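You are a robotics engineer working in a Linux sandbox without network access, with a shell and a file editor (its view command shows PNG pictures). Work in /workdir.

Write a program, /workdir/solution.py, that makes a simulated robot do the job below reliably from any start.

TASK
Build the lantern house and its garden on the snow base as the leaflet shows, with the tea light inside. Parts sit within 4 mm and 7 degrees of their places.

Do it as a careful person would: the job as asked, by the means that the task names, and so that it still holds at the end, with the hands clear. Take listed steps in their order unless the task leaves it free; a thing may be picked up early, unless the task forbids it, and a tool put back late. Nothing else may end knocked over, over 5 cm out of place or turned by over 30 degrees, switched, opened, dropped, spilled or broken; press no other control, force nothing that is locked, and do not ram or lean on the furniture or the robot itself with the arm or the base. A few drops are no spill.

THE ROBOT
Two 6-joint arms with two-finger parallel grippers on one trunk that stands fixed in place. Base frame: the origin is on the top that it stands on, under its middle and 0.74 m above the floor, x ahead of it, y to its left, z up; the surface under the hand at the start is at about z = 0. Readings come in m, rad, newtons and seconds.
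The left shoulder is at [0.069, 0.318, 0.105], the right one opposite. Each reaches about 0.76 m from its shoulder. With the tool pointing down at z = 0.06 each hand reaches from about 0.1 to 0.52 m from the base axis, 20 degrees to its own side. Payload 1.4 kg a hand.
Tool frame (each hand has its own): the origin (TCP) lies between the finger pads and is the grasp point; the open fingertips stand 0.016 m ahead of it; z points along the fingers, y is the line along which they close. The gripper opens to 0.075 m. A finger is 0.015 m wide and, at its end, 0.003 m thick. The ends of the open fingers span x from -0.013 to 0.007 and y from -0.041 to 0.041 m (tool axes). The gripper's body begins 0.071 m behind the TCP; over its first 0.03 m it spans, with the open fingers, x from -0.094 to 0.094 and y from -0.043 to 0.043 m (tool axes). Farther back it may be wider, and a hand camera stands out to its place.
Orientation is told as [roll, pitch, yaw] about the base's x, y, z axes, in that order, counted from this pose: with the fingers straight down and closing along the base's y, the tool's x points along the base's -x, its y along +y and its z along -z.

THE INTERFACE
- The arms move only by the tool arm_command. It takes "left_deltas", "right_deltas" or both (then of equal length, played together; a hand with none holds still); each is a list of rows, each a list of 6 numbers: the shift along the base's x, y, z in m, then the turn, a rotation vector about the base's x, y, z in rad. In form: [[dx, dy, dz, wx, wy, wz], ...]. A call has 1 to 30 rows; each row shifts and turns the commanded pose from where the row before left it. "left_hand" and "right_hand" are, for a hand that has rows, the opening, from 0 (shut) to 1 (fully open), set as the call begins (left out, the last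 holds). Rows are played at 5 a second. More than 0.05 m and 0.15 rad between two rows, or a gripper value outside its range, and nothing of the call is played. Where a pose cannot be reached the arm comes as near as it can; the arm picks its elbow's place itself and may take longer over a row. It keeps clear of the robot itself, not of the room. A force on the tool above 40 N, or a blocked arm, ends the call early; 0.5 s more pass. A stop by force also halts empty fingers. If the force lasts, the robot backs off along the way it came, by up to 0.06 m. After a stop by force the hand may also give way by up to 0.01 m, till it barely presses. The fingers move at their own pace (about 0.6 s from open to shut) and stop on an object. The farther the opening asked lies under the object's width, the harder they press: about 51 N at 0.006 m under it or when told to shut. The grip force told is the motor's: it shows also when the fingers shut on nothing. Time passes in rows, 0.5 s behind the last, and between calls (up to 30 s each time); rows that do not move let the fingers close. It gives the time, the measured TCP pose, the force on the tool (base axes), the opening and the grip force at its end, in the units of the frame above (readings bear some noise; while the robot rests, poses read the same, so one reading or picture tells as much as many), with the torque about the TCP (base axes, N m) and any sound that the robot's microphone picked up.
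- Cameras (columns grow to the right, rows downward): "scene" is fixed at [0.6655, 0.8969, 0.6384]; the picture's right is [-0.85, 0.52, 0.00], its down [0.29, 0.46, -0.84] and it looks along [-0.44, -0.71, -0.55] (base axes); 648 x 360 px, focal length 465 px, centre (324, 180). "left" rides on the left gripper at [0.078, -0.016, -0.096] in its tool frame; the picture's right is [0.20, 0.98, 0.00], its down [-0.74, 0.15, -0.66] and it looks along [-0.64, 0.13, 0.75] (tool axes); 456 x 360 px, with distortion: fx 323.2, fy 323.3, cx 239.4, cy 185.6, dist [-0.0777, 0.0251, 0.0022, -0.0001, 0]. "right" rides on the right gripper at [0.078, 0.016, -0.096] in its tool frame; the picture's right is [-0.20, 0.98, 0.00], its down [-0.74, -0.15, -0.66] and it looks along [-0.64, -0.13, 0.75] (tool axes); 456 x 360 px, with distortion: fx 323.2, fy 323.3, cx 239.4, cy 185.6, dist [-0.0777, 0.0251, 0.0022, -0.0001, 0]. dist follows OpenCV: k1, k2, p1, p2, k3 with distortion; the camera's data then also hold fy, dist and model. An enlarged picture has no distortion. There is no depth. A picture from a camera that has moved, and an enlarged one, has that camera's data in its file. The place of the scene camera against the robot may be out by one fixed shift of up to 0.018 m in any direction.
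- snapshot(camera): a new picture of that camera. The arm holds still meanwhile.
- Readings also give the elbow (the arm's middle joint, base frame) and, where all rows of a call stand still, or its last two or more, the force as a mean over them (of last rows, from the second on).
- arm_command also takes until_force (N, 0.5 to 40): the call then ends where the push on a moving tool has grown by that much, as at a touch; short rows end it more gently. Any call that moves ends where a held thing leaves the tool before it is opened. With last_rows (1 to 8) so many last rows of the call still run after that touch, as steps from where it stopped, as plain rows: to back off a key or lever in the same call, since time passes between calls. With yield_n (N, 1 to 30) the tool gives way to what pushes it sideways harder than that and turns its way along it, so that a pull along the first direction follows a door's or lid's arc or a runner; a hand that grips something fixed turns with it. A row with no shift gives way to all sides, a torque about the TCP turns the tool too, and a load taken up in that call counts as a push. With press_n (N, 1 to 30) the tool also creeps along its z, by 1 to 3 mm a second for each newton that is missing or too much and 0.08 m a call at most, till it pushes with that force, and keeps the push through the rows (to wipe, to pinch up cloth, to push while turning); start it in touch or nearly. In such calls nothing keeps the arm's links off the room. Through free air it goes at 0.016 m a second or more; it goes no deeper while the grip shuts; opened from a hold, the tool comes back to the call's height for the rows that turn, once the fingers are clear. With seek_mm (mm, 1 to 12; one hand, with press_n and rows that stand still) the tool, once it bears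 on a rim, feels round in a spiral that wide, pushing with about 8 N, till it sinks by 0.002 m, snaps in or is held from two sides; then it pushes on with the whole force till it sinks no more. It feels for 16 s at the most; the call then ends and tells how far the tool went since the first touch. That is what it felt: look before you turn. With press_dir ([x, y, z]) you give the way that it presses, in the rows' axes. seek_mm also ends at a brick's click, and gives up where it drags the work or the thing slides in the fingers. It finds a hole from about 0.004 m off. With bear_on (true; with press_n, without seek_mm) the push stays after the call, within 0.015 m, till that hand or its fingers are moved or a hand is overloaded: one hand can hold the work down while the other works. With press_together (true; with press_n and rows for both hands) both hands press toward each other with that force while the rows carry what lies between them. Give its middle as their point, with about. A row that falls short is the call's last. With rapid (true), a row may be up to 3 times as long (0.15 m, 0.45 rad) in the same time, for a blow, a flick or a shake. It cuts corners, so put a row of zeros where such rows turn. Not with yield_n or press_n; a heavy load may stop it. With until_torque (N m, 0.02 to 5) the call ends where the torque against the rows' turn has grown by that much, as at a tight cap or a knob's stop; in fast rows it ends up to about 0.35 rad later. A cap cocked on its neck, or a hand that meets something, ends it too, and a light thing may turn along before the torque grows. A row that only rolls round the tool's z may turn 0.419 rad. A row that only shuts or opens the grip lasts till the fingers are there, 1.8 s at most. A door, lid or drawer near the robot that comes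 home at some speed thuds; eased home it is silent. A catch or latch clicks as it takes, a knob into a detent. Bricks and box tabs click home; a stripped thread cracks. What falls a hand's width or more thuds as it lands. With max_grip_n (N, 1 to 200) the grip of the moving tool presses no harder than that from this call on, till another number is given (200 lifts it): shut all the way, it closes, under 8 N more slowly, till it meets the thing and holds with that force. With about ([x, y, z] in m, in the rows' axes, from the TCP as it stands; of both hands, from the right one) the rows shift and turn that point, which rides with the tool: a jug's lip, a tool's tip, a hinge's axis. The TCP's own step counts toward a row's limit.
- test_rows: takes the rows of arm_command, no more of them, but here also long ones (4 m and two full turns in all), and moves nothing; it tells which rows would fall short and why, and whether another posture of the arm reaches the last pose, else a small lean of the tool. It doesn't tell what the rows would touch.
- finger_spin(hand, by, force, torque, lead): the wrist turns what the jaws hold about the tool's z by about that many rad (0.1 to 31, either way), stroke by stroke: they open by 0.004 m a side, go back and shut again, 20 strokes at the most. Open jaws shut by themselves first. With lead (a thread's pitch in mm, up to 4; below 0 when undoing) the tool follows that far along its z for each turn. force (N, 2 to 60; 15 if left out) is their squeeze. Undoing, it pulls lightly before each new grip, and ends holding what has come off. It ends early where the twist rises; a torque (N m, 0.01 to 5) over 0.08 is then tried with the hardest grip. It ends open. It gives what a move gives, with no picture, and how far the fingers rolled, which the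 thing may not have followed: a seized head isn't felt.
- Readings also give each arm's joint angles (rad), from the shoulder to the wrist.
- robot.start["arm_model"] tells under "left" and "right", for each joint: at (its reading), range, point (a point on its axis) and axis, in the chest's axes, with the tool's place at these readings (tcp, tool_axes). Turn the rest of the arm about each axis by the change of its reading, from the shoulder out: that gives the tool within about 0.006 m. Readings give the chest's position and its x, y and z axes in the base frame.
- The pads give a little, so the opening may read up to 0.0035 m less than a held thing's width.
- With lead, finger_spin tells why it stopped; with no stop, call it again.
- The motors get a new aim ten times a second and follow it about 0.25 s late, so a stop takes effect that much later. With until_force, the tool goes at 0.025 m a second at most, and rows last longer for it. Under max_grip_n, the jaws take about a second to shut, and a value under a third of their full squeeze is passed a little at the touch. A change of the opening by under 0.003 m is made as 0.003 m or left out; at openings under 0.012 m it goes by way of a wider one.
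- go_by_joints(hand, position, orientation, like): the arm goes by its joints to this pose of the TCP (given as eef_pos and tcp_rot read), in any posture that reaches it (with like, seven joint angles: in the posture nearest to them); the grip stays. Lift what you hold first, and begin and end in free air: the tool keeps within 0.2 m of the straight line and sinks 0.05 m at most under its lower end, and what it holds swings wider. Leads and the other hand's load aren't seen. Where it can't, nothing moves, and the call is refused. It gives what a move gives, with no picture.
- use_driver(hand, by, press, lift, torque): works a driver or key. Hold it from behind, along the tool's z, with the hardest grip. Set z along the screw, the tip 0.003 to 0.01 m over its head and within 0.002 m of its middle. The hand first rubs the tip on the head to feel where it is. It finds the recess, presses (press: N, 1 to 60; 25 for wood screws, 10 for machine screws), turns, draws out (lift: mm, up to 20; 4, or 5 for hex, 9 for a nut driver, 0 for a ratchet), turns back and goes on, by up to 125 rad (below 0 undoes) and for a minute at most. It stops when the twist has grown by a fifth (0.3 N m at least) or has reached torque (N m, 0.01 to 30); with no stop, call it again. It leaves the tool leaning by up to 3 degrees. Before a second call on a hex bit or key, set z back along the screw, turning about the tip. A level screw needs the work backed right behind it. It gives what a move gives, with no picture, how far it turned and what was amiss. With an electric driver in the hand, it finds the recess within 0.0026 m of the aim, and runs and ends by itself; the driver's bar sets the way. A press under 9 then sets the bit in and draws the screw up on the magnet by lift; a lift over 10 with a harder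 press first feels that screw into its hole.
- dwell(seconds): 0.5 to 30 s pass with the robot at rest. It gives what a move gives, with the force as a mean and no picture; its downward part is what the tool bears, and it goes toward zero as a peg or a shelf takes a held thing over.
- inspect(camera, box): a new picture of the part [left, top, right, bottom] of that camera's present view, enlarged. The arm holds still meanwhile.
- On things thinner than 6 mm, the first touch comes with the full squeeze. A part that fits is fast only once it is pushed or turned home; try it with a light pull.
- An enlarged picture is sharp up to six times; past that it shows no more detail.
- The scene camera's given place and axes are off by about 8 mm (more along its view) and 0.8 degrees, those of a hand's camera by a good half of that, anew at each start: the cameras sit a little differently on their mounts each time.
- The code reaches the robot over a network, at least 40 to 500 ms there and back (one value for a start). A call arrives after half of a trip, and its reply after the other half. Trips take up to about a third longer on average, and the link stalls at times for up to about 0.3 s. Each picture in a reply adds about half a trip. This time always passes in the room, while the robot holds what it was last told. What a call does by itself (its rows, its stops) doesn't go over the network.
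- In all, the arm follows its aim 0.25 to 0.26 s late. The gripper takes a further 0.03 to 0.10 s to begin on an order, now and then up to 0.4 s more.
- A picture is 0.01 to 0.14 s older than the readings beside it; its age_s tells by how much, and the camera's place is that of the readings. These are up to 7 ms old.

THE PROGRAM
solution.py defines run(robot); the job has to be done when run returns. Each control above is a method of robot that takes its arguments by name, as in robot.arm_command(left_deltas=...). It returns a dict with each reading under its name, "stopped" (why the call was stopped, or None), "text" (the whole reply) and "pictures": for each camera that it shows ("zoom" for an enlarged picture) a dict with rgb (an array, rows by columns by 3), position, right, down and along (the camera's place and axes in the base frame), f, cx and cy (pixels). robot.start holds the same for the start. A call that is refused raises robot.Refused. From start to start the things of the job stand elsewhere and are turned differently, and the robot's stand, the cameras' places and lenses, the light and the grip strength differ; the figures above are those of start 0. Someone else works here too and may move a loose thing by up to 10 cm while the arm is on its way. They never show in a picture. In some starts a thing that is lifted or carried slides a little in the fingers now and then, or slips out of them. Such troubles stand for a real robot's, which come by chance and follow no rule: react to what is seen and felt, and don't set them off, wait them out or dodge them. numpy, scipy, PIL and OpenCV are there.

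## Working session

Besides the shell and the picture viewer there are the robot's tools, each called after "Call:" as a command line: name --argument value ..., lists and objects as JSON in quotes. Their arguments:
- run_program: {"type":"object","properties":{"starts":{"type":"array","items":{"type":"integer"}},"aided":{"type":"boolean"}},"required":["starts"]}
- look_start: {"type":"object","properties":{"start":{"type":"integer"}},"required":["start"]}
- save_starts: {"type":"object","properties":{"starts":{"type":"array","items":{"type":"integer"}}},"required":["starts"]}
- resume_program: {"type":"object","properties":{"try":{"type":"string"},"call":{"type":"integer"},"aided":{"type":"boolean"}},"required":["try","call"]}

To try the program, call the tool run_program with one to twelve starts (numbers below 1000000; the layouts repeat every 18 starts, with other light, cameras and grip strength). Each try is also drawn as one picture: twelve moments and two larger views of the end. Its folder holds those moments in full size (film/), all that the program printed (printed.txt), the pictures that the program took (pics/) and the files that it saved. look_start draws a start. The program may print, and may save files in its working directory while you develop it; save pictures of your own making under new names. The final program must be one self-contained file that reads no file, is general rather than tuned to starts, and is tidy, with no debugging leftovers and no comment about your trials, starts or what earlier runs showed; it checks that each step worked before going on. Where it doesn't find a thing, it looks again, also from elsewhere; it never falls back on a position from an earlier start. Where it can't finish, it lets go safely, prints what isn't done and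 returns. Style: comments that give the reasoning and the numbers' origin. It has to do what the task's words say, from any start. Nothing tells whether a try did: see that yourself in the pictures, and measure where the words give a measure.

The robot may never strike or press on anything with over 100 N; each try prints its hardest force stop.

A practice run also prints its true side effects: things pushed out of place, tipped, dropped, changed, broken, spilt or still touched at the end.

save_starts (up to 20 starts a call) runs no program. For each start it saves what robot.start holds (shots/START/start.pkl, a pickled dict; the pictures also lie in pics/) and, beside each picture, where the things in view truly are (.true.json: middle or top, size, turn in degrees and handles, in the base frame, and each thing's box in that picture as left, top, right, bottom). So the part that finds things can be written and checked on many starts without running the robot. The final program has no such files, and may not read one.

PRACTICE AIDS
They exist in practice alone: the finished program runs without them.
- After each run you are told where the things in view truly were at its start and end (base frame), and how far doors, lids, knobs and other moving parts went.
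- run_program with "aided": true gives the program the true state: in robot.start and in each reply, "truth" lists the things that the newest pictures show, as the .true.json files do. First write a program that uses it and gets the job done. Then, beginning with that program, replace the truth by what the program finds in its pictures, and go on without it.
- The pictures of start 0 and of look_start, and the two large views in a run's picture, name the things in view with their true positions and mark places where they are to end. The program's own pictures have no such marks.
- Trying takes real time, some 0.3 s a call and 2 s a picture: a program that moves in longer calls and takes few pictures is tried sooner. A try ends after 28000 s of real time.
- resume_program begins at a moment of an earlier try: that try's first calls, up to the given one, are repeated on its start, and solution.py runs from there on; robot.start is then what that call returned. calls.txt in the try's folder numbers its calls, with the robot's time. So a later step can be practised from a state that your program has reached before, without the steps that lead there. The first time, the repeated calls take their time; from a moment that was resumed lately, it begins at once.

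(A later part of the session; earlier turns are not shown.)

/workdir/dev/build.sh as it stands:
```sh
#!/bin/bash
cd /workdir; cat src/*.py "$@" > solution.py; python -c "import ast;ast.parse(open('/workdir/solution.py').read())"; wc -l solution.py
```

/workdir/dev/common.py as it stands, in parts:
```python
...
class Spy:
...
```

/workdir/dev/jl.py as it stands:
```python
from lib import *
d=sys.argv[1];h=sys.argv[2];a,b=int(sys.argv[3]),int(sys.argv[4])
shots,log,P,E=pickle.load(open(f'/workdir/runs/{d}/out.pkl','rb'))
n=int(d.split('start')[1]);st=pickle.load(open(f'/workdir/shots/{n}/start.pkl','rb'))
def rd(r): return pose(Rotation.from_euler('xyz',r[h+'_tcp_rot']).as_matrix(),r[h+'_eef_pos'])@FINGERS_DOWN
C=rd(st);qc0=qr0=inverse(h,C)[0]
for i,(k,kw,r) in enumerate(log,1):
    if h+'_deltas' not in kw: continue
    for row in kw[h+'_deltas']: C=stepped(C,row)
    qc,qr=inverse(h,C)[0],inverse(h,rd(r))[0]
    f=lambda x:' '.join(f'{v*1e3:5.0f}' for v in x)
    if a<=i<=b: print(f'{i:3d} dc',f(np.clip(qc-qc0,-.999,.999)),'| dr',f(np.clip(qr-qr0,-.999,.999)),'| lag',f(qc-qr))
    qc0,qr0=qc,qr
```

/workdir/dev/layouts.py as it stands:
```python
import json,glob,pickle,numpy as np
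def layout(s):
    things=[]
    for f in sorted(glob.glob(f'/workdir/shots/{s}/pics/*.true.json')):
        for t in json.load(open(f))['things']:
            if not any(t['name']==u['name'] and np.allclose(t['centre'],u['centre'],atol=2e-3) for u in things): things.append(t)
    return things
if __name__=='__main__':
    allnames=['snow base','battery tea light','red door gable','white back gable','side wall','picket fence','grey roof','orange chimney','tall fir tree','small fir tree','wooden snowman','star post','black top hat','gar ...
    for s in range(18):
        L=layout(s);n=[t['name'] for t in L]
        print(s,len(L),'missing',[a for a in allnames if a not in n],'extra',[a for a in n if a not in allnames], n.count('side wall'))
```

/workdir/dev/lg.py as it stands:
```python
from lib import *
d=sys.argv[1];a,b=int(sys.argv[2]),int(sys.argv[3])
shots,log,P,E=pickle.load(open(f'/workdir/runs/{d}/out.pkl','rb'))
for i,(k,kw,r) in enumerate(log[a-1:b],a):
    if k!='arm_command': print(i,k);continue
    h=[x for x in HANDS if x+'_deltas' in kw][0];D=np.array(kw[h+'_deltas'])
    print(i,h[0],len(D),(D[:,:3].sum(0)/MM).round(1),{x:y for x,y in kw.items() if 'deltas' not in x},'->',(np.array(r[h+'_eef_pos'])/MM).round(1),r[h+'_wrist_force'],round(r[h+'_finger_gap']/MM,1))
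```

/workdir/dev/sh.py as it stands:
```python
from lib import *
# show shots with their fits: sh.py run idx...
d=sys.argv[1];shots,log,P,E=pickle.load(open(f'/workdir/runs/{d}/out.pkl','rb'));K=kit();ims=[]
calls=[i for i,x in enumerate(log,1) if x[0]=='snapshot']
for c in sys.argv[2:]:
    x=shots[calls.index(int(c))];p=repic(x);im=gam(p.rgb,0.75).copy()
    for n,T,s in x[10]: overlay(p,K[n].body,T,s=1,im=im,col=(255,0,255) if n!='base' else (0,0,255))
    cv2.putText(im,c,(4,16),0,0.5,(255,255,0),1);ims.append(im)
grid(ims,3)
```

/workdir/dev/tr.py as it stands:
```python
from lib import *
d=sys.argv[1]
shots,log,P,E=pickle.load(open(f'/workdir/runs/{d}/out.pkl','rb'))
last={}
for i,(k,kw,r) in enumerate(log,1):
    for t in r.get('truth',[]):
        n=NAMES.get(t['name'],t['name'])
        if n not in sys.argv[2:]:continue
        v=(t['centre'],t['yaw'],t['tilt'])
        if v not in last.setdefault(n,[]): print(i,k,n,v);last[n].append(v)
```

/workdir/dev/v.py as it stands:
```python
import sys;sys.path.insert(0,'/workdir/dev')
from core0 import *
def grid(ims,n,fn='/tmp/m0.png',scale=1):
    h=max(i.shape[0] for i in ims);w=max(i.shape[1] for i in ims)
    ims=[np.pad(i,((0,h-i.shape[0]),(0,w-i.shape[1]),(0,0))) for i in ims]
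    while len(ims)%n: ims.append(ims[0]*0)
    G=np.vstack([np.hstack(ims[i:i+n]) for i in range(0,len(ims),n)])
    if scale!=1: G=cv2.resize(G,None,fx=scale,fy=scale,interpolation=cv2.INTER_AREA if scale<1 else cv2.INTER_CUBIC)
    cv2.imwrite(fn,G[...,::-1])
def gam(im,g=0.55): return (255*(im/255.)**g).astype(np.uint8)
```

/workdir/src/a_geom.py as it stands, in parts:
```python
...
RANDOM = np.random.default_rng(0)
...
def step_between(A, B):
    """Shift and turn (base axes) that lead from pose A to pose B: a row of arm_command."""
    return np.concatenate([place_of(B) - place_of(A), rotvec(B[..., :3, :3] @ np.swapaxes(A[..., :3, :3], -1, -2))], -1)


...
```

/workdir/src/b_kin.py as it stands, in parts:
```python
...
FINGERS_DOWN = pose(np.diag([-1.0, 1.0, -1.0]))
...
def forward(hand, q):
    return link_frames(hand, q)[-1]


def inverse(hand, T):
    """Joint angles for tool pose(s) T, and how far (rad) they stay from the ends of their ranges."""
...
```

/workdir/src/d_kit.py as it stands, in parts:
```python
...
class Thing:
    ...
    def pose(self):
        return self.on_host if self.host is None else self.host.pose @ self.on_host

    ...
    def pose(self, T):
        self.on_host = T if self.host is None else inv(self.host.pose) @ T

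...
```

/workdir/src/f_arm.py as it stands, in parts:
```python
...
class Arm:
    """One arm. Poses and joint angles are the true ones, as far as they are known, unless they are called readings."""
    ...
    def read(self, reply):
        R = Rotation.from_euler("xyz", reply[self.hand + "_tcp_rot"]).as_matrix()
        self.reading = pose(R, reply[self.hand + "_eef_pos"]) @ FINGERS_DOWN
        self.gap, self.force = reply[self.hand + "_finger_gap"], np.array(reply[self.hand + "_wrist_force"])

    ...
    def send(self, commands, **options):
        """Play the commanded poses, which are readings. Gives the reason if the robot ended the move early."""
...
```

```bash
cd /workdir/dev && python jl.py 014_start1 right 60 110 | head -60; python jl.py 014_start1 left 60 110 | head -50; python lg.py 014_start1 60 90
```

```text
 61 dc   639    37   -56   111   146   999 | dr   634    34   -47   111   136   999 | lag     1     3    -4     4     8     9
 63 dc     0     0     0     0     0     0 | dr     3     7    -7     5     3    11 | lag    -3    -4     2    -1     5    -1
 64 dc  -371   316   121  -307  -132  -558 | dr  -369   310   121  -302  -126  -556 | lag    -5     2     2    -6    -1    -4
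 66 dc     4    23    85  -108     2    -7 | dr     3    20    85  -112     1    -3 | lag    -4     5     3    -1    -1    -8
 67 dc     1    41    70  -106     1    -5 | dr     0    38    73  -105     0    -8 | lag    -3     9    -0    -2     0    -4
 68 dc     1     2    -2    -1     1     3 | dr     0     2    -0    -0    -1     0 | lag    -2     9    -2    -3     2    -2
 69 dc     0     0    -2    -1     2     3 | dr    -1     2     0    -0     0    -1 | lag    -1     7    -4    -3     4     3
 70 dc     2    -1    -2    -0     2     4 | dr     1     4    -3    -2     1     7 | lag     0     2    -3    -1     6     0
 71 dc     1    -6     1     2     1    -3 | dr     8    -1     0     1     7     4 | lag    -6    -3    -3     0     0    -6
 72 dc    -7    -5     0     1    -6    -6 | dr   -11    -7     1    -1    -9    -9 | lag    -2    -1    -3     2     3    -3
 73 dc     4     2    -1     2     3     3 | dr     3    -1    -0     2     2     1 | lag    -1     2    -4     2     4    -2
 74 dc     0     0     0     0     0     0 | dr     0    -0    -0     1    -0    -3 | lag    -1     2    -3     1     4     1
 75 dc     0   -12   -21    32     0    -0 | dr     0   -10   -14    27     0     1 | lag    -1     0   -10     7     4    -1
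 76 dc     0   -20   -50    69     1     3 | dr    -1   -18   -52    71     0    -1 | lag    -0    -2    -9     5     4     3
 78 dc   999   259  -348    96   -15  -888 | dr   999   257  -367   110    -3  -883 | lag    -0    -0    11    -8    -7    -2
 80 dc     1    16    49   -57   -12    -2 | dr     4    14    48   -57   -12     2 | lag    -3     2    11    -8    -8    -5
 81 dc    -2     1     1     1    -0    -2 | dr    -1     5     1    -0    -2     0 | lag    -4    -2    12    -7    -6    -8
 82 dc    -1    -4     1     1     2    -3 | dr     0     0    -1     0    -0    -7 | lag    -5    -6    14    -7    -4    -3
 83 dc    -1    -4     2     1     2     4 | dr    -1     1     2     1    -1    -1 | lag    -5   -11    13    -7    -1     2
 84 dc     0    -5    -1    -1     3     5 | dr    -1    -3     5    -5    -0     4 | lag    -4   -13     8    -3     2     3
 85 dc     1    -2    -6     4     3     1 | dr    -3    -8    -0     1     1     2 | lag    -0    -8     2    -1     5     2
 86 dc     4     6    -5     2     3    -1 | dr     5     2    -4     2     5     2 | lag    -1    -4     1    -1     2    -1
 88 dc    -3     7     9    -8    -2    -4 | dr    -0    -1     5    -7     2    -0 | lag    -4     4     5    -1    -2    -5
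 89 dc    -3     8     1    -3    -3    -5 | dr    -3    14    -1     1    -6    -3 | lag    -4    -2     7    -5     1    -6
 90 dc     0    -7     2    -3     3    -1 | dr     0    -1     1    -4     1    -7 | lag    -3    -8     8    -4     3     0
 91 dc     0    -5     1     1     2     6 | dr     1    -2     3    -3     5     8 | lag    -5   -10     6    -1     0    -3
 92 dc    -1    -3    -2     3    -3    -3 | dr    -1    -4     1     0    -3    -1 | lag    -5    -9     3     3    -0    -4
 93 dc    -0     9    17   -24    -0    -2 | dr     1     1    11   -16     1     1 | lag    -6    -1     9    -5    -2    -7
 94 dc     0     0     0     0     0     0 | dr    14    -3    34   -48    24    23 | lag   -20     3   -25    43   -25   -30
 96 dc     0     0     0     0     0     0 | dr    -1     1     3    -4     2    -1 | lag   -18     2   -28    46   -27   -28
 97 dc     2   -26   -70    96    -0     2 | dr     4    -1   -33    58    -7    -5 | lag   -21   -23   -65    84   -20   -22
 98 dc    -1   -34  -126   136     6     9 | dr    -0   -40  -116   135   -10     7 | lag   -21   -18   -75    84    -4   -20
100 dc   401   156  -416   124  -292   431 | dr   396   125  -393   115  -287   425 | lag   -17    13   -97    93    -9   -13
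102 dc     0     0     0     0     0     0 | dr    -0     1    -0    -0    -4     0 | lag   -17    12   -97    93    -5   -14
103 dc   131   169   -60  -176   180  -584 | dr   128   186   -90  -158   175  -582 | lag   -14    -6   -67    75    -1   -16
105 dc    -6     6    13   -24     3   -15 | dr    -3     7     6   -19     4   -11 | lag   -16    -7   -61    71    -2   -19
106 dc     4    21    70   -91    -0     3 | dr     3    27    59   -89    -1     1 | lag   -14   -13   -50    70    -1   -17
107 dc     1     1     0     2     1     2 | dr     2     8    -1     2     0     0 | lag   -15   -20   -49    70    -1   -16
108 dc    -1    -7     0     1     0     2 | dr    -1    -1     3    -4     0     0 | lag   -15   -26   -52    75    -1   -14
109 dc     0    -6    -3     5    -0     1 | dr    -0    -0    -1     5    -1    -0 | lag   -15   -31   -54    75    -0   -12
110 dc     0    -5    -2    -0     0     2 | dr     1    -7    -3     4     4    -0 | lag   -15   -30   -53    72    -4   -10
60 snapshot
61 r 12 [ 89.8 109.2   9.1] {} -> [ 246.9 -334.5  162.7] [-0.6, 0.4, -1.6] 75.1
62 snapshot
63 r 2 [0. 0. 0.] {'right_hand': 0.6666666666666667} -> [ 247.9 -334.5  163.2] [0.2, -0.2, -0.7] 50.0
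64 r 9 [  3.1 -77.7 -87.9] {} -> [ 250.  -412.2   76.4] [-1.8, 2.0, -1.5] 50.0
65 snapshot
66 r 5 [ -1.    1.2 -26.1] {} -> [ 250.3 -412.1   50.9] [-0.1, 0.2, 0.2] 50.0
67 r 7 [ -0.8   0.4 -25.8] {} -> [ 248.8 -411.3   25.2] [0.1, -0.7, 0.9] 50.0
68 r 2 [ 0.7 -0.4 -0.1] {} -> [ 249.  -411.1   24.9] [-0.8, 0.6, 0.8] 50.0
69 r 2 [ 0.5 -0.6  0.2] {} -> [ 248.7 -411.3   24.5] [-0.6, 0.5, 0.9] 50.0
70 r 2 [ 0.8 -0.4  0.6] {} -> [ 249.9 -411.9   24.1] [0.3, -0.4, 0.7] 50.0
71 r 2 [-0.4  0.2  1. ] {} -> [ 249.9 -411.1   24. ] [0.7, 0.4, 0.0] 50.0
72 r 2 [-0.4 -0.6  1.1] {} -> [ 249.5 -412.5   25.4] [0.7, -0.9, -0.3] 50.0
73 r 2 [ 0.   0.8 -0.3] {} -> [ 249.5 -411.8   25.6] [-0.4, 0.9, -0.5] 50.0
74 r 4 [0. 0. 0.] {'right_hand': 0.0} -> [ 249.4 -411.8   25.7] [-0.1, 0.2, -0.9] 35.2
75 r 2 [ 0.1 -0.   7.5] {} -> [ 248.7 -411.1   31.3] [-0.4, 0.5, -0.5] 35.2
76 r 4 [ 1.  -0.7 16.3] {} -> [ 249.5 -412.    47.6] [-0.3, 0.1, -0.4] 35.2
77 snapshot
78 r 25 [ 42.2 274.2  14.6] {} -> [ 294.3 -139.7   67. ] [0.2, 0.7, 0.6] 34.8
79 snapshot
80 r 6 [ -2.9   0.8 -16.5] {} -> [ 291.2 -138.    51. ] [-0.4, 0.3, -0.3] 34.8
81 r 2 [-0.1 -0.9 -0.6] {} -> [ 290.9 -138.3   49.5] [1.0, 0.3, 0.2] 34.8
82 r 2 [ 0.2 -0.6  0.9] {} -> [ 291.3 -138.3   49.7] [2.2, 1.3, 0.2] 34.8
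83 r 2 [-0.2 -0.6  0.7] {} -> [ 290.5 -139.    49.1] [0.3, -0.4, -0.3] 34.8
84 r 2 [0.6 0.1 1.3] {} -> [ 290.2 -139.2   48.6] [1.0, 0.4, 0.3] 34.8
85 r 2 [0.9 0.3 1.8] {} -> [ 290.8 -139.9   50.7] [-2.8, -1.9, -0.9] 34.8
86 r 2 [ 0.3  1.  -0.3] {} -> [ 290.9 -139.    51.2] [-2.3, -1.3, -1.2] 34.8
87 snapshot
88 r 3 [-0.7 -1.4 -4. ] {} -> [ 291.2 -139.3   50. ] [0.0, 0.0, -0.4] 34.8
89 r 2 [ 0.2 -0.4 -2.4] {} -> [ 290.8 -139.6   46.5] [-1.0, 0.1, 0.1] 34.8
90 r 2 [ 0.6 -0.1  1.1] {} -> [ 291.6 -139.6   46.4] [0.4, -0.1, -0.2] 34.8
```

```bash
cd /workdir && sed -n 1,12p runs/014_start1/calls.txt | cut -c1-260; sed -n 60,66p runs/014_start1/calls.txt | cut -c1-260; cd dev; python - <<'E'
from lib import *
shots,log,P,E=pickle.load(open('/workdir/runs/014_start1/out.pkl','rb'))
for i in (63,):
    print(log[i-1][2]['text'][:2500])
for i,(k,kw,r) in enumerate(log,1):
    if 'seek_mm' in kw: print(i,r['text'][:600].split('left_eef')[0])
E
```

```text
1 6.8 s arm_command
2 13.7 s arm_command
3 15.4 s arm_command
4 16.9 s arm_command
5 17.3 s snapshot
6 20.1 s arm_command
7 20.5 s snapshot
8 23.2 s arm_command
9 23.7 s snapshot
10 30.9 s arm_command
11 32.5 s arm_command
12 32.9 s snapshot
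60 245.4 s snapshot
61 249.9 s arm_command
62 250.4 s snapshot
63 252.6 s arm_command
64 255.4 s arm_command
65 255.8 s snapshot
66 258.1 s arm_command
time: 252.6
left_eef_pos: [0.297, 0.3004, 0.7154]
left_tcp_rot: [-3.121, -0.911, 3.115]
left_wrist_force: [-0.3, -0.6, 0.0]
left_mean force: [-0.08, 0.0, 0.23]
left_moment: [0.02, 0.02, -0.02]
left_finger_gap: 0.0751
left_finger_force: 0.0
left_joint angles: [-0.017, -0.262, 0.0, 0.775, 0.398, 1.557, 0.026]
left_elbow: [0.0121, 0.2991, 0.36]
right_eef_pos: [0.2479, -0.3345, 0.1632]
right_tcp_rot: [0.099, -0.138, -1.576]
right_wrist_force: [0.2, -0.2, -0.7]
right_mean force: [-0.82, -0.19, -0.65]
right_moment: [0.03, 0.0, -0.01]
right_finger_gap: 0.05
right_finger_force: 0.0
right_joint angles: [-0.312, -0.374, 0.0, 1.962, 1.415, 1.672, 1.25]
right_elbow: [-0.0131, -0.2771, 0.351]
right joints allow a turn about the tool's z of: [0.698, -3.665]
chest position: [-0.0002, -0.0002, 0.1049]
chest axes: [[1.0, 0.0, 0.0], [0.0, 1.0, 0.0], [0.0, 0.0, 1.0]]
94 time: 320.3

134 time: 402.2

168 time: 478.1
```

```bash
cd /workdir/dev && python lg.py 014_start1 118 187 | cut -c1-150; python tr.py 014_start1 wall | tail -12; ls ../runs/014_start1/pics | tail -30 | tr '\n' ' '; ls ../runs/014_start1
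```

```text
118 r 5 [  6.7 -10.3   1.2] {} -> [287.7 -92.4  83.1] [-2.6, -1.0, 2.3] 4.1
119 r 3 [ 0.2 -4.7  0.8] {} -> [289.9 -95.4  83.3] [-0.1, -0.8, 2.6] 4.1
120 r 2 [-2.  -1.7  0.6] {} -> [289.8 -95.5  83.4] [-0.7, 0.8, 1.7] 4.1
121 r 2 [-1.9 -1.6  0.5] {} -> [289.3 -98.7  82.3] [1.8, 2.6, 1.4] 4.1
122 r 2 [-1.4  1.6  1.6] {} -> [288.6 -98.6  82.3] [1.4, 1.3, 1.2] 4.1
123 r 2 [-0.7  1.5  1.6] {} -> [288.4 -99.1  82.5] [2.0, 3.7, 1.3] 4.1
124 r 2 [-0.5  2.   1.4] {} -> [287.6 -98.7  83. ] [0.2, 0.7, -0.2] 4.1
125 snapshot
126 r 2 [-0.7  1.5 -1.7] {} -> [286.2 -98.6  82.7] [-0.5, -0.3, 0.1] 4.1
127 r 2 [ 0.7  1.4 -1.5] {} -> [286.1 -97.8  82.6] [-0.1, 0.6, 0.7] 4.1
128 r 2 [ 0.8  0.6 -1.4] {} -> [286.3 -97.6  80.5] [1.8, 1.3, 1.6] 4.1
129 r 2 [0.6 0.4 0.7] {} -> [286.1 -97.5  80.2] [1.1, 0.7, 1.9] 4.1
130 r 2 [0.8 0.3 1. ] {} -> [286.3 -97.9  80.3] [0.5, 0.8, 0.4] 4.1
131 r 2 [0.6 0.7 0.9] {} -> [286.3 -97.9  80.3] [-0.2, 0.7, 0.3] 4.1
132 r 2 [0.6 0.7 0.9] {} -> [286.5 -97.7  80.7] [0.7, 1.6, 1.5] 4.1
133 r 5 [ 0.4  0.5 -6.5] {} -> [286.6 -97.7  80.2] [0.8, 1.0, 4.1] 4.1
134 r 1 [0. 0. 0.] {'press_n': 8, 'seek_mm': 4, 'press_dir': [0, 0, -1]} -> [287.6 -96.8  79.5] [0.4, -0.1, 8.6] 4.1
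135 snapshot
136 r 3 [0. 0. 0.] {'right_hand': 0.22666666666666668} -> [288.5 -95.   70.3] [-0.3, 0.0, 1.2] 17.0
137 r 5 [-4.2 -0.6 24.6] {} -> [285.  -94.8  84.9] [-0.4, -0.3, -0.6] 17.0
138 r 6 [-4.8 -1.4 34.6] {} -> [280.2 -95.6 119.5] [0.6, -0.3, -1.3] 17.0
139 snapshot
140 r 10 [-38.  157.2  -3.7] {} -> [243.7  60.9 120.4] [0.1, -1.3, -0.4] 17.0
141 snapshot
142 r 2 [0. 0. 0.] {'right_hand': 0.22666666666666668} -> [243.7  61.  120.5] [-0.7, -1.4, -1.0] 17.0
143 r 18 [ 37.   28.8 -38.2] {} -> [279.8  91.5  83.2] [-0.2, -1.1, -0.6] 17.0
144 snapshot
145 r 3 [-1.  -4.2  6.8] {} -> [278.4  87.3  87.9] [-0.2, -1.0, -0.9] 17.0
146 r 6 [ -0.1   6.2 -22. ] {} -> [278.7  92.8  69.8] [-0.6, 0.6, 0.6] 17.0
147 r 3 [-0.4  0.7 -3.9] {} -> [277.4  92.5  60.4] [1.4, 0.4, 0.0] 17.0
148 r 3 [0.9 1.  5.5] {} -> [278.9  94.5  67.6] [-1.1, -1.4, -0.1] 17.0
149 r 2 [-0.6 -1.  -1.7] {} -> [278.3  93.6  66.7] [0.1, -0.4, -0.5] 17.0
150 r 2 [ 0.  -0.1 -0.8] {} -> [278.8  93.9  65.8] [0.2, 0.2, -0.3] 17.0
151 r 4 [0. 0. 0.] {'right_hand': 0.0} -> [278.8  93.9  65.8] [0.7, 1.1, 1.1] 4.1
152 r 4 [-0.  -0.1 12.5] {} -> [278.9  93.1  73.6] [-1.1, -1.5, -1.7] 4.1
153 r 4 [-0.7  0.3 19.7] {} -> [278.7  92.7  98.1] [-1.9, -2.8, -1.7] 4.1
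154 snapshot
155 r 21 [  17.1 -263.1  -35.6] {} -> [ 298.1 -165.5   77.1] [-0.9, -0.5, 9.2] 4.1
156 snapshot
157 r 6 [ -2.6 -14.6   6.3] {} -> [ 299.1 -171.9   77.3] [0.3, 1.2, 6.5] 4.1
158 r 4 [-3.7 -8.1  6. ] {} -> [ 296.7 -182.4   77.2] [-0.2, 1.9, 2.5] 4.1
159 r 3 [-1.3  2.4  6.1] {} -> [ 288.8 -187.2   78.2] [-1.1, -0.3, -1.4] 4.1
160 r 4 [6.6 7.2 5.1] {} -> [ 293.3 -183.6   83.1] [-0.9, -0.3, -0.2] 4.1
161 r 3 [2.1 3.6 0.2] {} -> [ 296.6 -179.6   84.5] [0.2, 0.4, 0.3] 4.1
162 r 2 [-1.2 -0.4 -1.2] {} -> [ 295.9 -179.6   84.1] [0.2, 0.3, 0.7] 4.1
163 r 2 [-0.5 -0.4 -0.8] {} -> [ 295.3 -179.9   83.2] [0.0, -0.3, -0.2] 4.1
164 snapshot
165 r 4 [-1.5  0.  -4.2] {} -> [ 292.4 -180.    78.9] [-0.5, -0.1, -0.9] 4.1
166 r 2 [ 1.4  0.1 -0. ] {} -> [ 294.5 -179.8   78.8] [-1.4, -0.5, -1.5] 4.1
167 r 5 [-0.8 -0.2 -6.9] {} -> [ 294.3 -180.2   78.5] [-0.1, 0.4, 5.1] 4.1
168 r 1 [0. 0. 0.] {'press_n': 8, 'seek_mm': 4, 'press_dir': [0, 0, -1]} -> [ 294.6 -180.1   77.4] [-0.8, 1.0, 9.4] 4.1
169 snapshot
170 r 3 [0. 0. 0.] {'right_hand': 0.22666666666666668} -> [ 291.2 -181.8   69.7] [0.2, 0.5, 1.9] 17.0
171 r 5 [-4.6 -0.8 24.5] {} -> [ 285.4 -183.3   85.2] [-0.2, -0.2, 1.0] 17.0
172 r 6 [-3.5 -0.1 33.6] {} -> [ 282.3 -182.7  119.2] [0.6, 0.3, -0.7] 17.0
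173 snapshot
174 r 12 [  2.4 231.6  48.5] {} -> [284.1  46.2 169.8] [-0.4, -1.2, -0.5] 17.0
175 snapshot
176 r 2 [0. 0. 0.] {'right_hand': 0.22666666666666668} -> [284.1  46.3 169.8] [0.2, -0.1, -0.8] 17.0
177 r 17 [ 47.3  31.1 -73.9] {} -> [329.   76.3 101.8] [-1.5, -2.0, 0.7] 17.0
178 snapshot
179 r 4 [20.2  6.  13. ] {} -> [345.2  84.3 111.8] [-1.8, -2.0, -0.2] 17.0
180 r 6 [  0.6   8.5 -19.6] {} -> [345.2  92.4 103.9] [-3.0, -3.1, 2.9] 17.0
181 r 4 [  0.6   0.4 -11.7] {} -> [347.4  96.2  89.1] [-4.5, -3.8, 0.0] 17.0
182 r 3 [-1.6 -3.4  3.1] {} -> [348.8  92.9  86.8] [0.5, 0.7, 0.8] 17.0
183 r 3 [-3.  -0.1  5.4] {} -> [347.8  92.2  85. ] [0.6, 1.5, 0.9] 17.0
184 r 3 [-2.   0.6  7.2] {} -> [347.4  91.8  89.9] [0.8, 1.2, 1.0] 17.0
185 r 2 [-1.6  1.   2.3] {} -> [345.5  91.9  91.5] [0.4, -0.9, -0.3] 17.0
186 r 2 [0.3 0.9 0.7] {} -> [346.1  93.   95. ] [-0.6, 0.6, 0.3] 17.0
187 r 4 [0. 0. 0.] {'right_hand': 0.0} -> [346.   92.7  96.3] [-0.5, -0.5, 0.2] 0.0
135_right.json 135_right.png 146_right.json 146_right.png 149_right.json 149_right.png 157_right.json 157_right.png 169_right.json 169_right.png 173_right.json 173_right.png 175_right.json 175_right.png 178_right.json 178_right.png 189_right.json 189_right.png 191_right.json 191_right.png 200_right.json 200_right.png 206_right.json 206_right.png 210_right.json 210_right.png 212_right.json 212_right.png 215_right.json 215_right.png calls.txt
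film
film.png
out.pkl
pics
printed.txt
solution.py
```

```bash
cd /workdir/dev && python sh.py 014_start1 117 125 135 154 164 173 175 178 169 2>&1 | tail -3; python - <<'E'
import cv2
print(cv2.imread('/tmp/m0.png').shape)
E
```

```text
(1080, 1368, 3)
```

View /tmp/m0.png

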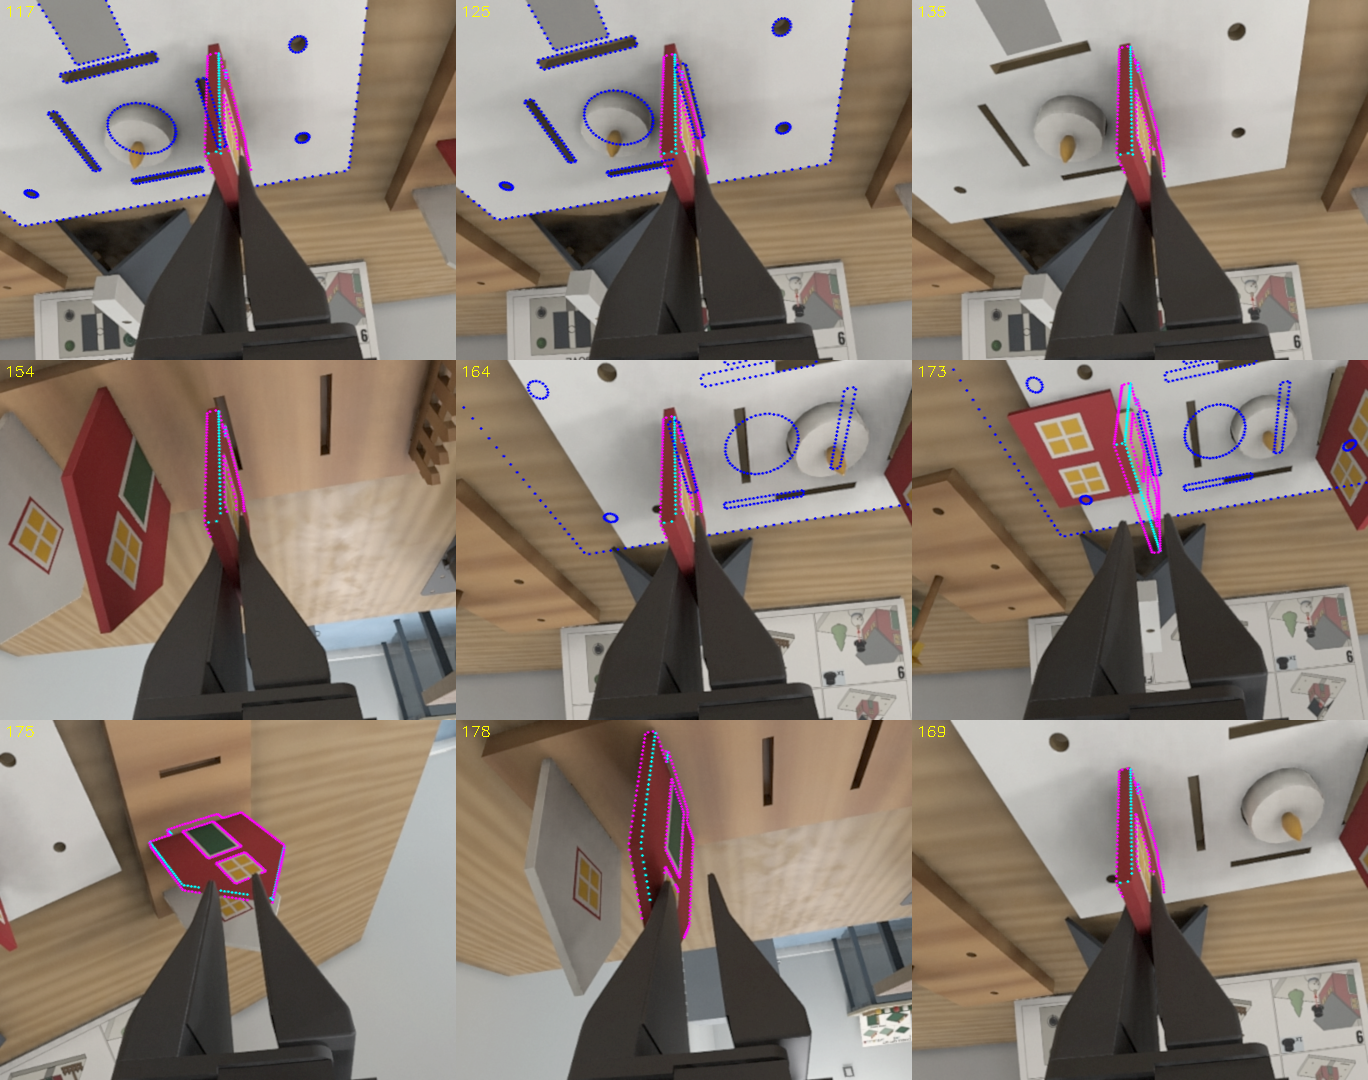

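```bash
cd /workdir && cat > dev/e8.py <<'E'
def run(robot):
    robot=Spy(robot);h='right';arm=Arm(robot,h);arm.errors=0*arm.errors
    f=lambda x:' '.join(f'{v*1e3:5.1f}' for v in x)
    def qr(): return inverse(h,arm.reading)[0]
    def go(qs,tag):
        arm.send(list(forward(h,np.array(qs))))
        print(f'{tag:8s} t{robot.last["time"]:6.1f} c',f(qs[-1]-q0),'| r',f(qr()-q0),'| lag',f(qs[-1]-qr()))
    def dw(s):
        arm.read(robot.dwell(seconds=s));print(f'dwell{s:3.1f} t{robot.last["time"]:6.1f}  ',' '*35,'| r',f(qr()-q0))
    q0=qr();one=np.ones(6)*1e-3
    dw(1)
    for k in range(1,13): go([q0+2*k*one],'up')
    dw(0.5);dw(2);dw(4)
    for k in range(11,-7,-1): go([q0+2*k*one],'down')
    dw(0.5);dw(2);dw(4)
    go([q0+100*one*s for s in np.linspace(0,1,6)],'big');dw(0.5);dw(2);dw(4)
    go([q0+100*one*s for s in np.linspace(1,0,6)],'big');dw(0.5);dw(2);dw(4)
    for rep in range(4):
        q=q0+RANDOM.normal(0,0.01,6)
        go([q+one*a*s for a in (16,12,9,6,4,2) for s in (1,-1)]+[q],'degauss1');dw(1)
    for rep in range(4):
        q=q0+RANDOM.normal(0,0.01,6)
        go([q+one*a*s for a in (16,12,9,6,4) for s in (1,1,-1,-1)]+[q],'degauss2');dw(1)
    for rep in range(4):
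        q=q0+RANDOM.normal(0,0.01,6)
        go([q-one*a for a in (25,25,20,15,10,5,0)],'ramp');dw(1)
E
dev/build.sh dev/common.py dev/e8.py
```

```text
1653 solution.py
```

Call:
run_program --starts '[0]' --aided true

```text
start 0: the program ran to its end; ended at 120 s after 69 calls; force stops 0; side effects: none; picture: runs/015_start0/film.png
truly, at the start (base frame, m): snow base middle [0.28, 0.32, 0.01], turned 131.0 degrees; battery tea light middle [0.142, 0.146, 0.019], turned 175.0 degrees; red door gable middle [0.491, 0.376, 0.066], turned -129.0 degrees; white back gable middle [0.533, 0.341, 0.066], turned -129.0 degrees; side wall middle [0.406, 0.445, 0.043], turned -129.0 degrees; side wall middle [0.448, 0.411, 0.043], turned -129.0 degrees; picket fence middle [0.363, 0.48, 0.029], turned -129.0 degrees; grey roof middle [0.467, 0.18, 0.04], turned -132.0 degrees; orange chimney middle [0.033, 0.16, 0.021], turned -120.0 degrees; tall fir tree middle [0.245, -0.149, 0.055], turned 54.0 degrees; small fir tree middle [0.059, 0.104, 0.038], turned 54.0 degrees; wooden snowman middle [0.299, 0.042, 0.038], turned 123.0 degrees; star post middle [0.196, -0.056, 0.063], turned -133.0 degrees; black top hat middle [0.259, 0.14, 0.009], turned -68.0 degrees; garden block middle [0.22, -0.03, 0.008], turned -133.0 degrees; lantern house leaflet middle [0.556, -0.004, 0.133], turned -135.0 degrees
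truly, at the end (base frame, m): snow base middle [0.28, 0.32, 0.01], turned 131.0 degrees; battery tea light middle [0.142, 0.146, 0.019], turned 175.0 degrees; red door gable middle [0.491, 0.376, 0.066], turned -129.0 degrees; white back gable middle [0.533, 0.341, 0.066], turned -129.0 degrees; side wall middle [0.406, 0.445, 0.043], turned -129.0 degrees; side wall middle [0.448, 0.411, 0.043], turned -129.0 degrees; picket fence middle [0.363, 0.48, 0.029], turned -129.0 degrees; grey roof middle [0.467, 0.18, 0.04], turned -132.0 degrees; orange chimney middle [0.033, 0.16, 0.021], turned -120.0 degrees; tall fir tree middle [0.245, -0.149, 0.055], turned 54.0 degrees; small fir tree middle [0.059, 0.104, 0.038], turned 54.0 degrees; wooden snowman middle [0.299, 0.042, 0.038], turned 123.0 degrees; star post middle [0.196, -0.056, 0.063], turned -133.0 degrees; black top hat middle [0.259, 0.14, 0.009], turned -68.0 degrees; garden block middle [0.22, -0.03, 0.008], turned -133.0 degrees; lantern house leaflet middle [0.556, -0.004, 0.133], turned -135.0 degrees
.4 | r  13.5   7.8  -4.4 -15.0  -6.9  -0.5 | lag  -0.5   1.6  -2.7   2.4   0.6   0.9
dwell1.0 t  70.7                                       | r  14.3   8.1  -4.7 -14.6  -4.9   0.3
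degauss1 t  73.9 c -23.3  -2.2 -12.5  -7.3  -5.4  -3.2 | r -24.2  -2.2 -15.7  -5.0  -7.7  -5.1 | lag   0.9   0.0   3.2  -2.3   2.2   2.0
dwell1.0 t  75.4                                       | r -24.2  -2.2 -15.7  -5.0  -7.7  -5.1
degauss1 t  78.6 c   4.1  10.4  -1.3  13.7  -6.7   3.5 | r   2.3  11.0  -2.8  13.8  -7.6   4.1 | lag   1.8  -0.5   1.6  -0.1   1.0  -0.6
dwell1.0 t  80.2                                       | r   2.3  10.6  -2.4  13.8  -7.6   4.2
degauss2 t  84.9 c   9.0   0.9  -7.4  -9.2  -4.6   2.2 | r   8.7  -1.0  -4.5 -10.6  -3.9   1.7 | lag   0.4   1.9  -2.9   1.4  -0.7   0.5
dwell1.0 t  86.5                                       | r   8.6  -0.6  -4.9 -10.6  -3.9   1.6
degauss2 t  91.2 c -10.1  -2.1  -1.6   5.4   2.1   3.6 | r -11.5   0.3  -5.7   4.0  -1.8   3.5 | lag   1.4  -2.4   4.1   1.4   4.0   0.0
dwell1.0 t  92.8                                       | r -11.8   0.3  -5.6   4.0  -1.8   3.2
degauss2 t  97.6 c  -6.5  -1.3   7.8  14.9 -12.6  15.1 | r  -8.2  -2.4  11.6  12.2  -9.9  11.7 | lag   1.7   1.1  -3.7   2.7  -2.7   3.5
dwell1.0 t  99.1                                       | r  -8.2  -2.4  11.6  12.2  -9.9  11.7
degauss2 t 103.9 c  13.5   7.8   2.6  -3.1  14.6  19.6 | r  13.2   3.8   4.2  -3.2  12.9  18.2 | lag   0.2   4.0  -1.6   0.1   1.7   1.4
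dwell1.0 t 105.5                                       | r  12.4   4.6   4.0  -2.8  12.7  17.4
ramp     t 107.4 c  18.0  13.2   3.6 -12.1  -0.0   6.6 | r  10.8   8.2   3.7 -20.1  -5.5  -0.1 | lag   7.2   4.9  -0.1   8.0   5.4   6.7
dwell1.0 t 109.0                                       | r  14.3   8.3   4.5 -18.2  -6.1   2.3
ramp     t 111.0 c -12.9   4.0   4.3   7.0 -11.8  -6.6 | r -12.9   0.8   3.4   6.4 -14.1  -7.0 | lag   0.0   3.2   0.9   0.6   2.3   0.3
dwell1.0 t 112.5                                       | r -14.0  -1.9   5.7   3.4 -15.5  -7.0
ramp     t 114.5 c  -4.4 -11.7  17.4  -5.0   3.3  -2.6 | r -10.9 -18.6  14.2  -7.7  -4.6  -8.9 | lag   6.6   6.9   3.2   2.8   7.9   6.3
dwell1.0 t 116.0                                       | r -10.9 -18.6  14.2  -7.7  -4.6  -8.9
ramp     t 118.0 c  15.8  13.2   6.3 -22.0   0.5   6.8 | r   9.6   3.3  12.1 -28.9  -6.5  -1.4 | lag   6.2   9.9  -5.7   6.8   7.0   8.2
dwell1.0 t 119.6                                       | r   9.1   4.6  11.0 -27.2  -6.8  -1.8
```

```bash
cd /workdir && head -48 runs/015_start0/printed.txt
```

```text
dwell1.0 t   1.6                                       | r  -0.4   0.3  -0.3   0.0   0.0  -0.4
up       t   2.3 c   2.0   2.0   2.0   2.0   2.0   2.0 | r   1.0   0.5   2.2  -0.8  -0.4  -1.0 | lag   1.0   1.5  -0.2   2.8   2.4   3.0
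up       t   3.1 c   4.0   4.0   4.0   4.0   4.0   4.0 | r   1.3   0.0   4.5   0.9   2.0  -0.7 | lag   2.7   4.0  -0.5   3.1   2.0   4.7
up       t   3.9 c   6.0   6.0   6.0   6.0   6.0   6.0 | r   2.5   2.7   3.6   5.0   0.8   0.5 | lag   3.5   3.3   2.4   1.0   5.2   5.5
up       t   4.7 c   8.0   8.0   8.0   8.0   8.0   8.0 | r   3.4   6.5   6.9   7.9   4.8   3.3 | lag   4.6   1.5   1.1   0.1   3.2   4.7
up       t   5.5 c  10.0  10.0  10.0  10.0  10.0  10.0 | r   5.0   5.8   9.7   5.9   4.7   4.8 | lag   5.0   4.2   0.3   4.1   5.3   5.2
up       t   6.3 c  12.0  12.0  12.0  12.0  12.0  12.0 | r   5.7  11.3  12.2  11.7   6.9   6.4 | lag   6.3   0.7  -0.2   0.3   5.1   5.6
up       t   7.0 c  14.0  14.0  14.0  14.0  14.0  14.0 | r   8.2  11.6  15.5  10.4   8.4   7.9 | lag   5.8   2.4  -1.5   3.6   5.6   6.1
up       t   7.8 c  16.0  16.0  16.0  16.0  16.0  16.0 | r  13.1  12.8  18.3  10.9  10.2  12.8 | lag   2.9   3.2  -2.3   5.1   5.8   3.2
up       t   8.6 c  18.0  18.0  18.0  18.0  18.0  18.0 | r  16.7  13.9  17.5  13.4  17.6  16.3 | lag   1.3   4.1   0.5   4.6   0.4   1.7
up       t   9.3 c  20.0  20.0  20.0  20.0  20.0  20.0 | r  14.2  12.6  20.8  12.6  14.4  13.8 | lag   5.8   7.4  -0.8   7.4   5.6   6.2
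up       t  10.1 c  22.0  22.0  22.0  22.0  22.0  22.0 | r  18.9  20.7  18.7  20.0  18.3  18.3 | lag   3.1   1.3   3.3   2.0   3.7   3.7
up       t  10.9 c  24.0  24.0  24.0  24.0  24.0  24.0 | r  24.3  25.4  22.7  26.5  21.7  23.6 | lag  -0.3  -1.4   1.3  -2.5   2.3   0.4
dwell0.5 t  11.9                                       | r  23.4  25.9  22.5  25.7  19.8  22.6
dwell2.0 t  14.5                                       | r  23.7  26.3  21.7  26.2  19.8  22.9
dwell4.0 t  19.1                                       | r  23.7  26.3  21.7  26.2  19.8  22.9
down     t  19.9 c  22.0  22.0  22.0  22.0  22.0  22.0 | r  18.5  26.4  21.2  25.2  19.2  20.8 | lag   3.5  -4.4   0.8  -3.2   2.8   1.2
down     t  20.7 c  20.0  20.0  20.0  20.0  20.0  20.0 | r  20.6  24.2  23.3  19.5  20.4  21.9 | lag  -0.6  -4.2  -3.3   0.5  -0.4  -1.9
down     t  21.5 c  18.0  18.0  18.0  18.0  18.0  18.0 | r  19.0  26.7  14.7  22.7  21.1  21.4 | lag  -1.0  -8.7   3.3  -4.7  -3.1  -3.4
down     t  22.2 c  16.0  16.0  16.0  16.0  16.0  16.0 | r  17.0  24.5  13.7  19.5  15.8  16.5 | lag  -1.0  -8.5   2.3  -3.5   0.2  -0.5
down     t  23.0 c  14.0  14.0  14.0  14.0  14.0  14.0 | r  16.8  23.9  13.5  18.7  18.2  16.3 | lag  -2.8  -9.9   0.5  -4.7  -4.2  -2.3
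down     t  23.8 c  12.0  12.0  12.0  12.0  12.0  12.0 | r  14.1  19.7  14.5  14.3  15.9  13.7 | lag  -2.1  -7.7  -2.5  -2.3  -3.9  -1.7
down     t  24.5 c  10.0  10.0  10.0  10.0  10.0  10.0 | r  13.3  18.4  14.0   9.5  14.3  13.0 | lag  -3.3  -8.4  -4.0   0.5  -4.3  -3.0
down     t  25.4 c   8.0   8.0   8.0   8.0   8.0   8.0 | r   8.5  14.5  12.7  10.9  11.2   9.2 | lag  -0.5  -6.5  -4.7  -2.9  -3.2  -1.2
down     t  26.2 c   6.0   6.0   6.0   6.0   6.0   6.0 | r   8.1  11.6  12.4   8.8  10.3   9.9 | lag  -2.1  -5.6  -6.4  -2.8  -4.3  -3.9
down     t  27.0 c   4.0   4.0   4.0   4.0   4.0   4.0 | r   8.9  13.4   4.4  10.9  10.1   9.7 | lag  -4.9  -9.4  -0.4  -6.9  -6.1  -5.7
down     t  27.7 c   2.0   2.0   2.0   2.0   2.0   2.0 | r   5.6   8.6   3.3   9.1   7.7   8.5 | lag  -3.6  -6.6  -1.3  -7.1  -5.7  -6.5
down     t  28.5 c   0.0   0.0   0.0   0.0   0.0   0.0 | r   2.9   5.9   2.2   4.5   6.5   5.8 | lag  -2.9  -5.9  -2.2  -4.5  -6.5  -5.8
down     t  29.3 c  -2.0  -2.0  -2.0  -2.0  -2.0  -2.0 | r   2.8   2.5   0.4   1.5   2.0   5.8 | lag  -4.8  -4.5  -2.4  -3.5  -4.0  -7.8
down     t  30.0 c  -4.0  -4.0  -4.0  -4.0  -4.0  -4.0 | r  -1.8  -4.3   1.7  -0.3   0.6   2.2 | lag  -2.2   0.3  -5.7  -3.7  -4.6  -6.2
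down     t  30.8 c  -6.0  -6.0  -6.0  -6.0  -6.0  -6.0 | r  -1.6  -3.3  -4.9   1.3   1.4   1.4 | lag  -4.4  -2.7  -1.1  -7.3  -7.4  -7.4
down     t  31.6 c  -8.0  -8.0  -8.0  -8.0  -8.0  -8.0 | r  -3.5  -4.3  -5.9  -4.8  -4.1  -9.4 | lag  -4.5  -3.7  -2.1  -3.2  -3.9   1.4
down     t  32.4 c -10.0 -10.0 -10.0 -10.0 -10.0 -10.0 | r  -6.7  -5.2  -6.2  -4.9  -5.9  -7.7 | lag  -3.3  -4.8  -3.8  -5.1  -4.1  -2.3
down     t  33.1 c -12.0 -12.0 -12.0 -12.0 -12.0 -12.0 | r -10.6 -10.0  -5.4  -5.9 -10.0 -10.6 | lag  -1.4  -2.0  -6.6  -6.1  -2.0  -1.4
dwell0.5 t  34.2                                       | r -10.7  -9.6  -5.8  -5.8 -10.0 -10.6
dwell2.0 t  36.8                                       | r -11.0  -9.6  -6.2  -5.4 -10.0 -11.0
dwell4.0 t  41.3                                       | r -10.9 -11.1  -5.8  -6.4  -9.7 -10.8
big      t  43.1 c 100.0 100.0 100.0 100.0 100.0 100.0 | r  97.2  92.7  97.0  99.2  96.7  97.4 | lag   2.8   7.3   3.0   0.8   3.3   2.6
dwell0.5 t  44.2                                       | r  96.3  92.5  97.0  98.7  95.4  95.5
dwell2.0 t  46.7                                       | r  96.4  92.1  97.4  98.6  95.3  95.6
dwell4.0 t  51.3                                       | r  96.2  93.5  97.0  99.5  94.8  95.3
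big      t  53.1 c   0.0   0.0   0.0   0.0   0.0   0.0 | r   6.5   2.8  -0.0  10.2   8.5   2.5 | lag  -6.5  -2.8   0.0 -10.2  -8.5  -2.5
dwell0.5 t  54.1                                       | r   4.8   2.9  -0.1  10.2   8.5   2.7
dwell2.0 t  56.7                                       | r   5.0   1.4   0.7   8.9   8.9   2.9
dwell4.0 t  61.2                                       | r   4.9   1.8  -0.1   9.3   8.9   2.8
degauss1 t  64.4 c   1.3  -1.3   6.4   1.0  -5.4   3.6 | r   2.0  -1.2   5.6  -1.5  -5.7   2.0 | lag  -0.8  -0.1   0.8   2.6   0.4   1.6
dwell1.0 t  66.0                                       | r   1.7  -1.3   5.7  -1.5  -5.8   3.7
degauss1 t  69.1 c  13.0   9.5  -7.0 -12.7  -6.2   0.4 | r  13.5   7.8  -4.4 -15.0  -6.9  -0.5 | lag  -0.5   1.6  -2.7   2.4   0.6   0.9
```

```bash
cd /workdir/dev && python - <<'E'
from lib import *
shots,log,P,E=pickle.load(open('/workdir/runs/014_start1/out.pkl','rb'))
h='right'
def rd(r): return pose(Rotation.from_euler('xyz',r[h+'_tcp_rot']).as_matrix(),r[h+'_eef_pos'])@FINGERS_DOWN
print([k for k in log[62][2].keys()])
D=[];S=[];k=0;last=None
for i,(n,kw,r) in enumerate(log,1):
    if n=='snapshot':
        s=shots[k];k+=1
        if s[6]==h and last is not None and i>60: S.append(np.r_[step_between(last[0],s[9]),step_between(last[1],s[9])])
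        continue
    j=np.array(r[h+'_joint angles'])[[0,1,3,4,5,6]]
    F=forward(h,j);last=(F,rd(r))
    if h+'_deltas' in kw and i>60: D.append(step_between(F,rd(r)))
D=np.array(D)*1e3;S=np.array(S)*1e3
print('reading - FK(joints): mean',D.mean(0).round(2),'sd',D.std(0).round(2))
print('successive diff sd/sqrt2',(np.diff(D,axis=0).std(0)/2**.5).round(2))
print(D[5:25].round(1))
print('camera - FK(joints), camera - reading');print(S.round(1))
E
```

```text
['stopped', 'text', 'time', 'left_eef_pos', 'left_tcp_rot', 'left_wrist_force', 'left_mean force', 'left_moment', 'left_finger_gap', 'left_finger_force', 'left_joint angles', 'left_elbow', 'right_eef_pos', 'right_tcp_rot', 'right_wrist_force', 'right_mean force', 'right_moment', 'right_finger_gap', 'right_finger_force', 'right_joint angles', 'right_elbow', "right joints allow a turn about the tool's z of", 'chest position', 'chest axes', 'truth']
reading - FK(joints): mean [-0.    0.04  0.05 -0.05 -0.06  0.11] sd [0.23 0.23 0.28 1.03 1.03 1.14]
successive diff sd/sqrt2 [0.23 0.23 0.28 0.99 1.11 1.2 ]
[[-0.4  0.2  0.   0.5  1.4 -0.2]
 [-0.6 -0.1  0.   0.   1.  -0.2]
 [ 0.4 -0.3  0.1 -0.1 -1.3 -2.2]
 [-0.2 -0.1 -0.  -0.8  1.4 -0.1]
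 [ 0.  -0.   0.2 -0.7 -1.  -0.2]
 [-0.1 -0.   0.4 -0.2 -1.1 -0.2]
 [-0.3 -0.2  0.4 -1.7  0.2 -1.2]
 [ 0.   0.   0.2 -0.5 -1.  -0.2]
 [-0.1  0.4 -0.3  0.2  0.1  1.8]
 [-0.1 -0.3 -0.2 -0.5  1.6  0.1]
 [-0.2 -0.1  0.4  1.3  1.   0.1]
 [ 0.1  0.1 -0.2  0.8 -0.   0.2]
 [ 0.1  0.2  0.3  0.7  0.4 -1.8]
 [ 0.   0.4  0.  -0.2  0.2  0.2]
 [ 0.2  0.2 -0.1  0.8 -0.5  0.2]
 [ 0.1 -0.1  0.2  1.5  0.6  1.2]
 [-0.2 -0.2  0.4 -0.8  0.2  0.1]
 [-0.  -0.2  0.2  0.3 -0.6  0.1]
 [-0.1  0.3 -0.2  0.5  1.6  0.2]
 [ 0.1  0.2  0.1  0.7 -0.8  0.2]]
camera - FK(joints), camera - reading
[[ 0.5  0.   0.2 -1.4 -2.2  1.5  0.2 -0.   0.3 -0.7 -0.5 -0.6]
 [ 0.6 -0.4 -0.4 -2.9 -1.2  1.3  0.7 -0.5 -0.2 -2.7 -2.5  0.5]
 [-0.   0.3 -0.1 -0.4 -0.7  1.1  0.1 -0.1  0.2 -0.7 -0.9 -0.7]
 [-0.5 -0.2 -0.3 -1.2  2.6 -0.4 -0.4  0.  -0.1 -0.7  1.  -0.5]
 [ 1.1  0.5  0.8  1.8 -4.2  1.   1.3  0.7  0.5  2.6 -4.4  0.9]
 [ 0.2  0.1 -0.1  1.3  0.6  0.7 -0.2 -0.2 -0.   0.6 -0.6  0.7]
 [ 0.8  0.2  0.4  2.7 -2.8 -0.5  0.3  0.1  0.2  1.7 -1.2 -0.5]
 [-0.1 -0.2  0.1  0.1  0.1  0.8 -0.1 -0.3  0.1 -0.1 -0.5 -0.9]
 [-0.6  0.4  0.3  1.   1.2  1.9 -0.2 -0.1 -0.4  0.3  0.9 -0.2]
 [ 0.2 -0.3 -0.2 -0.7  1.4  0.2  0.1 -0.2 -0.4  0.4  1.1  1.5]
 [-0.1  0.1 -0.  -0.3 -0.7  1.5  0.  -0.1 -0.   0.3  0.5  1.4]
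 [ 0.3  0.1 -0.   1.3 -1.6  0.1  0.  -0.  -0.1 -0.  -1.1 -0.5]
 [-0.4  0.2 -0.3 -1.2 -0.9  2.2 -0.5  0.2 -0.3 -1.2 -1.6  1.7]
 [ 0.2 -0.4 -0.5 -1.4  0.6 -0.9  0.1  0.  -0.2 -0.2  0.4 -0.5]
 [ 0.2  0.1  0.4  1.9 -1.   0.2  0.1 -0.  -0.1 -0.3 -1.4 -0.2]
 [-0.2 -0.  -0.3 -0.9  0.5  1.9 -0.3  0.  -0.  -1.1  0.7 -0.2]
 [-0.2 -0.3  0.1 -0.5  0.6 -0.7 -0.4 -0.3 -0.4 -0.3  1.5  1.5]
 [-0.2  0.5 -0.1  0.7  0.4  1.9 -0.   0.1 -0.1  0.7 -0.3 -0.5]
 [-0.2  0.  -0.4 -1.   0.8  1.2 -0.  -0.1 -0.1  1.4 -0.3  1.1]
 [ 0.1  0.3  0.   0.4 -0.6 -0.2  0.3  0.2  0.1 -0.8 -0.7  1.7]
 [-0.  -0.1 -0.3 -0.9  0.7 -0.6  0.3  0.2 -0.1  0.   0.1  1. ]
 [-0.5 -0.1 -0.6 -1.4  0.8  1.4 -0.1  0.  -0.2  1.9 -1.1 -0.8]
 [-0.1 -0.1  0.1  1.   0.1  0.3 -0.3 -0.2 -0.4 -0.   0.9  2.1]]
```

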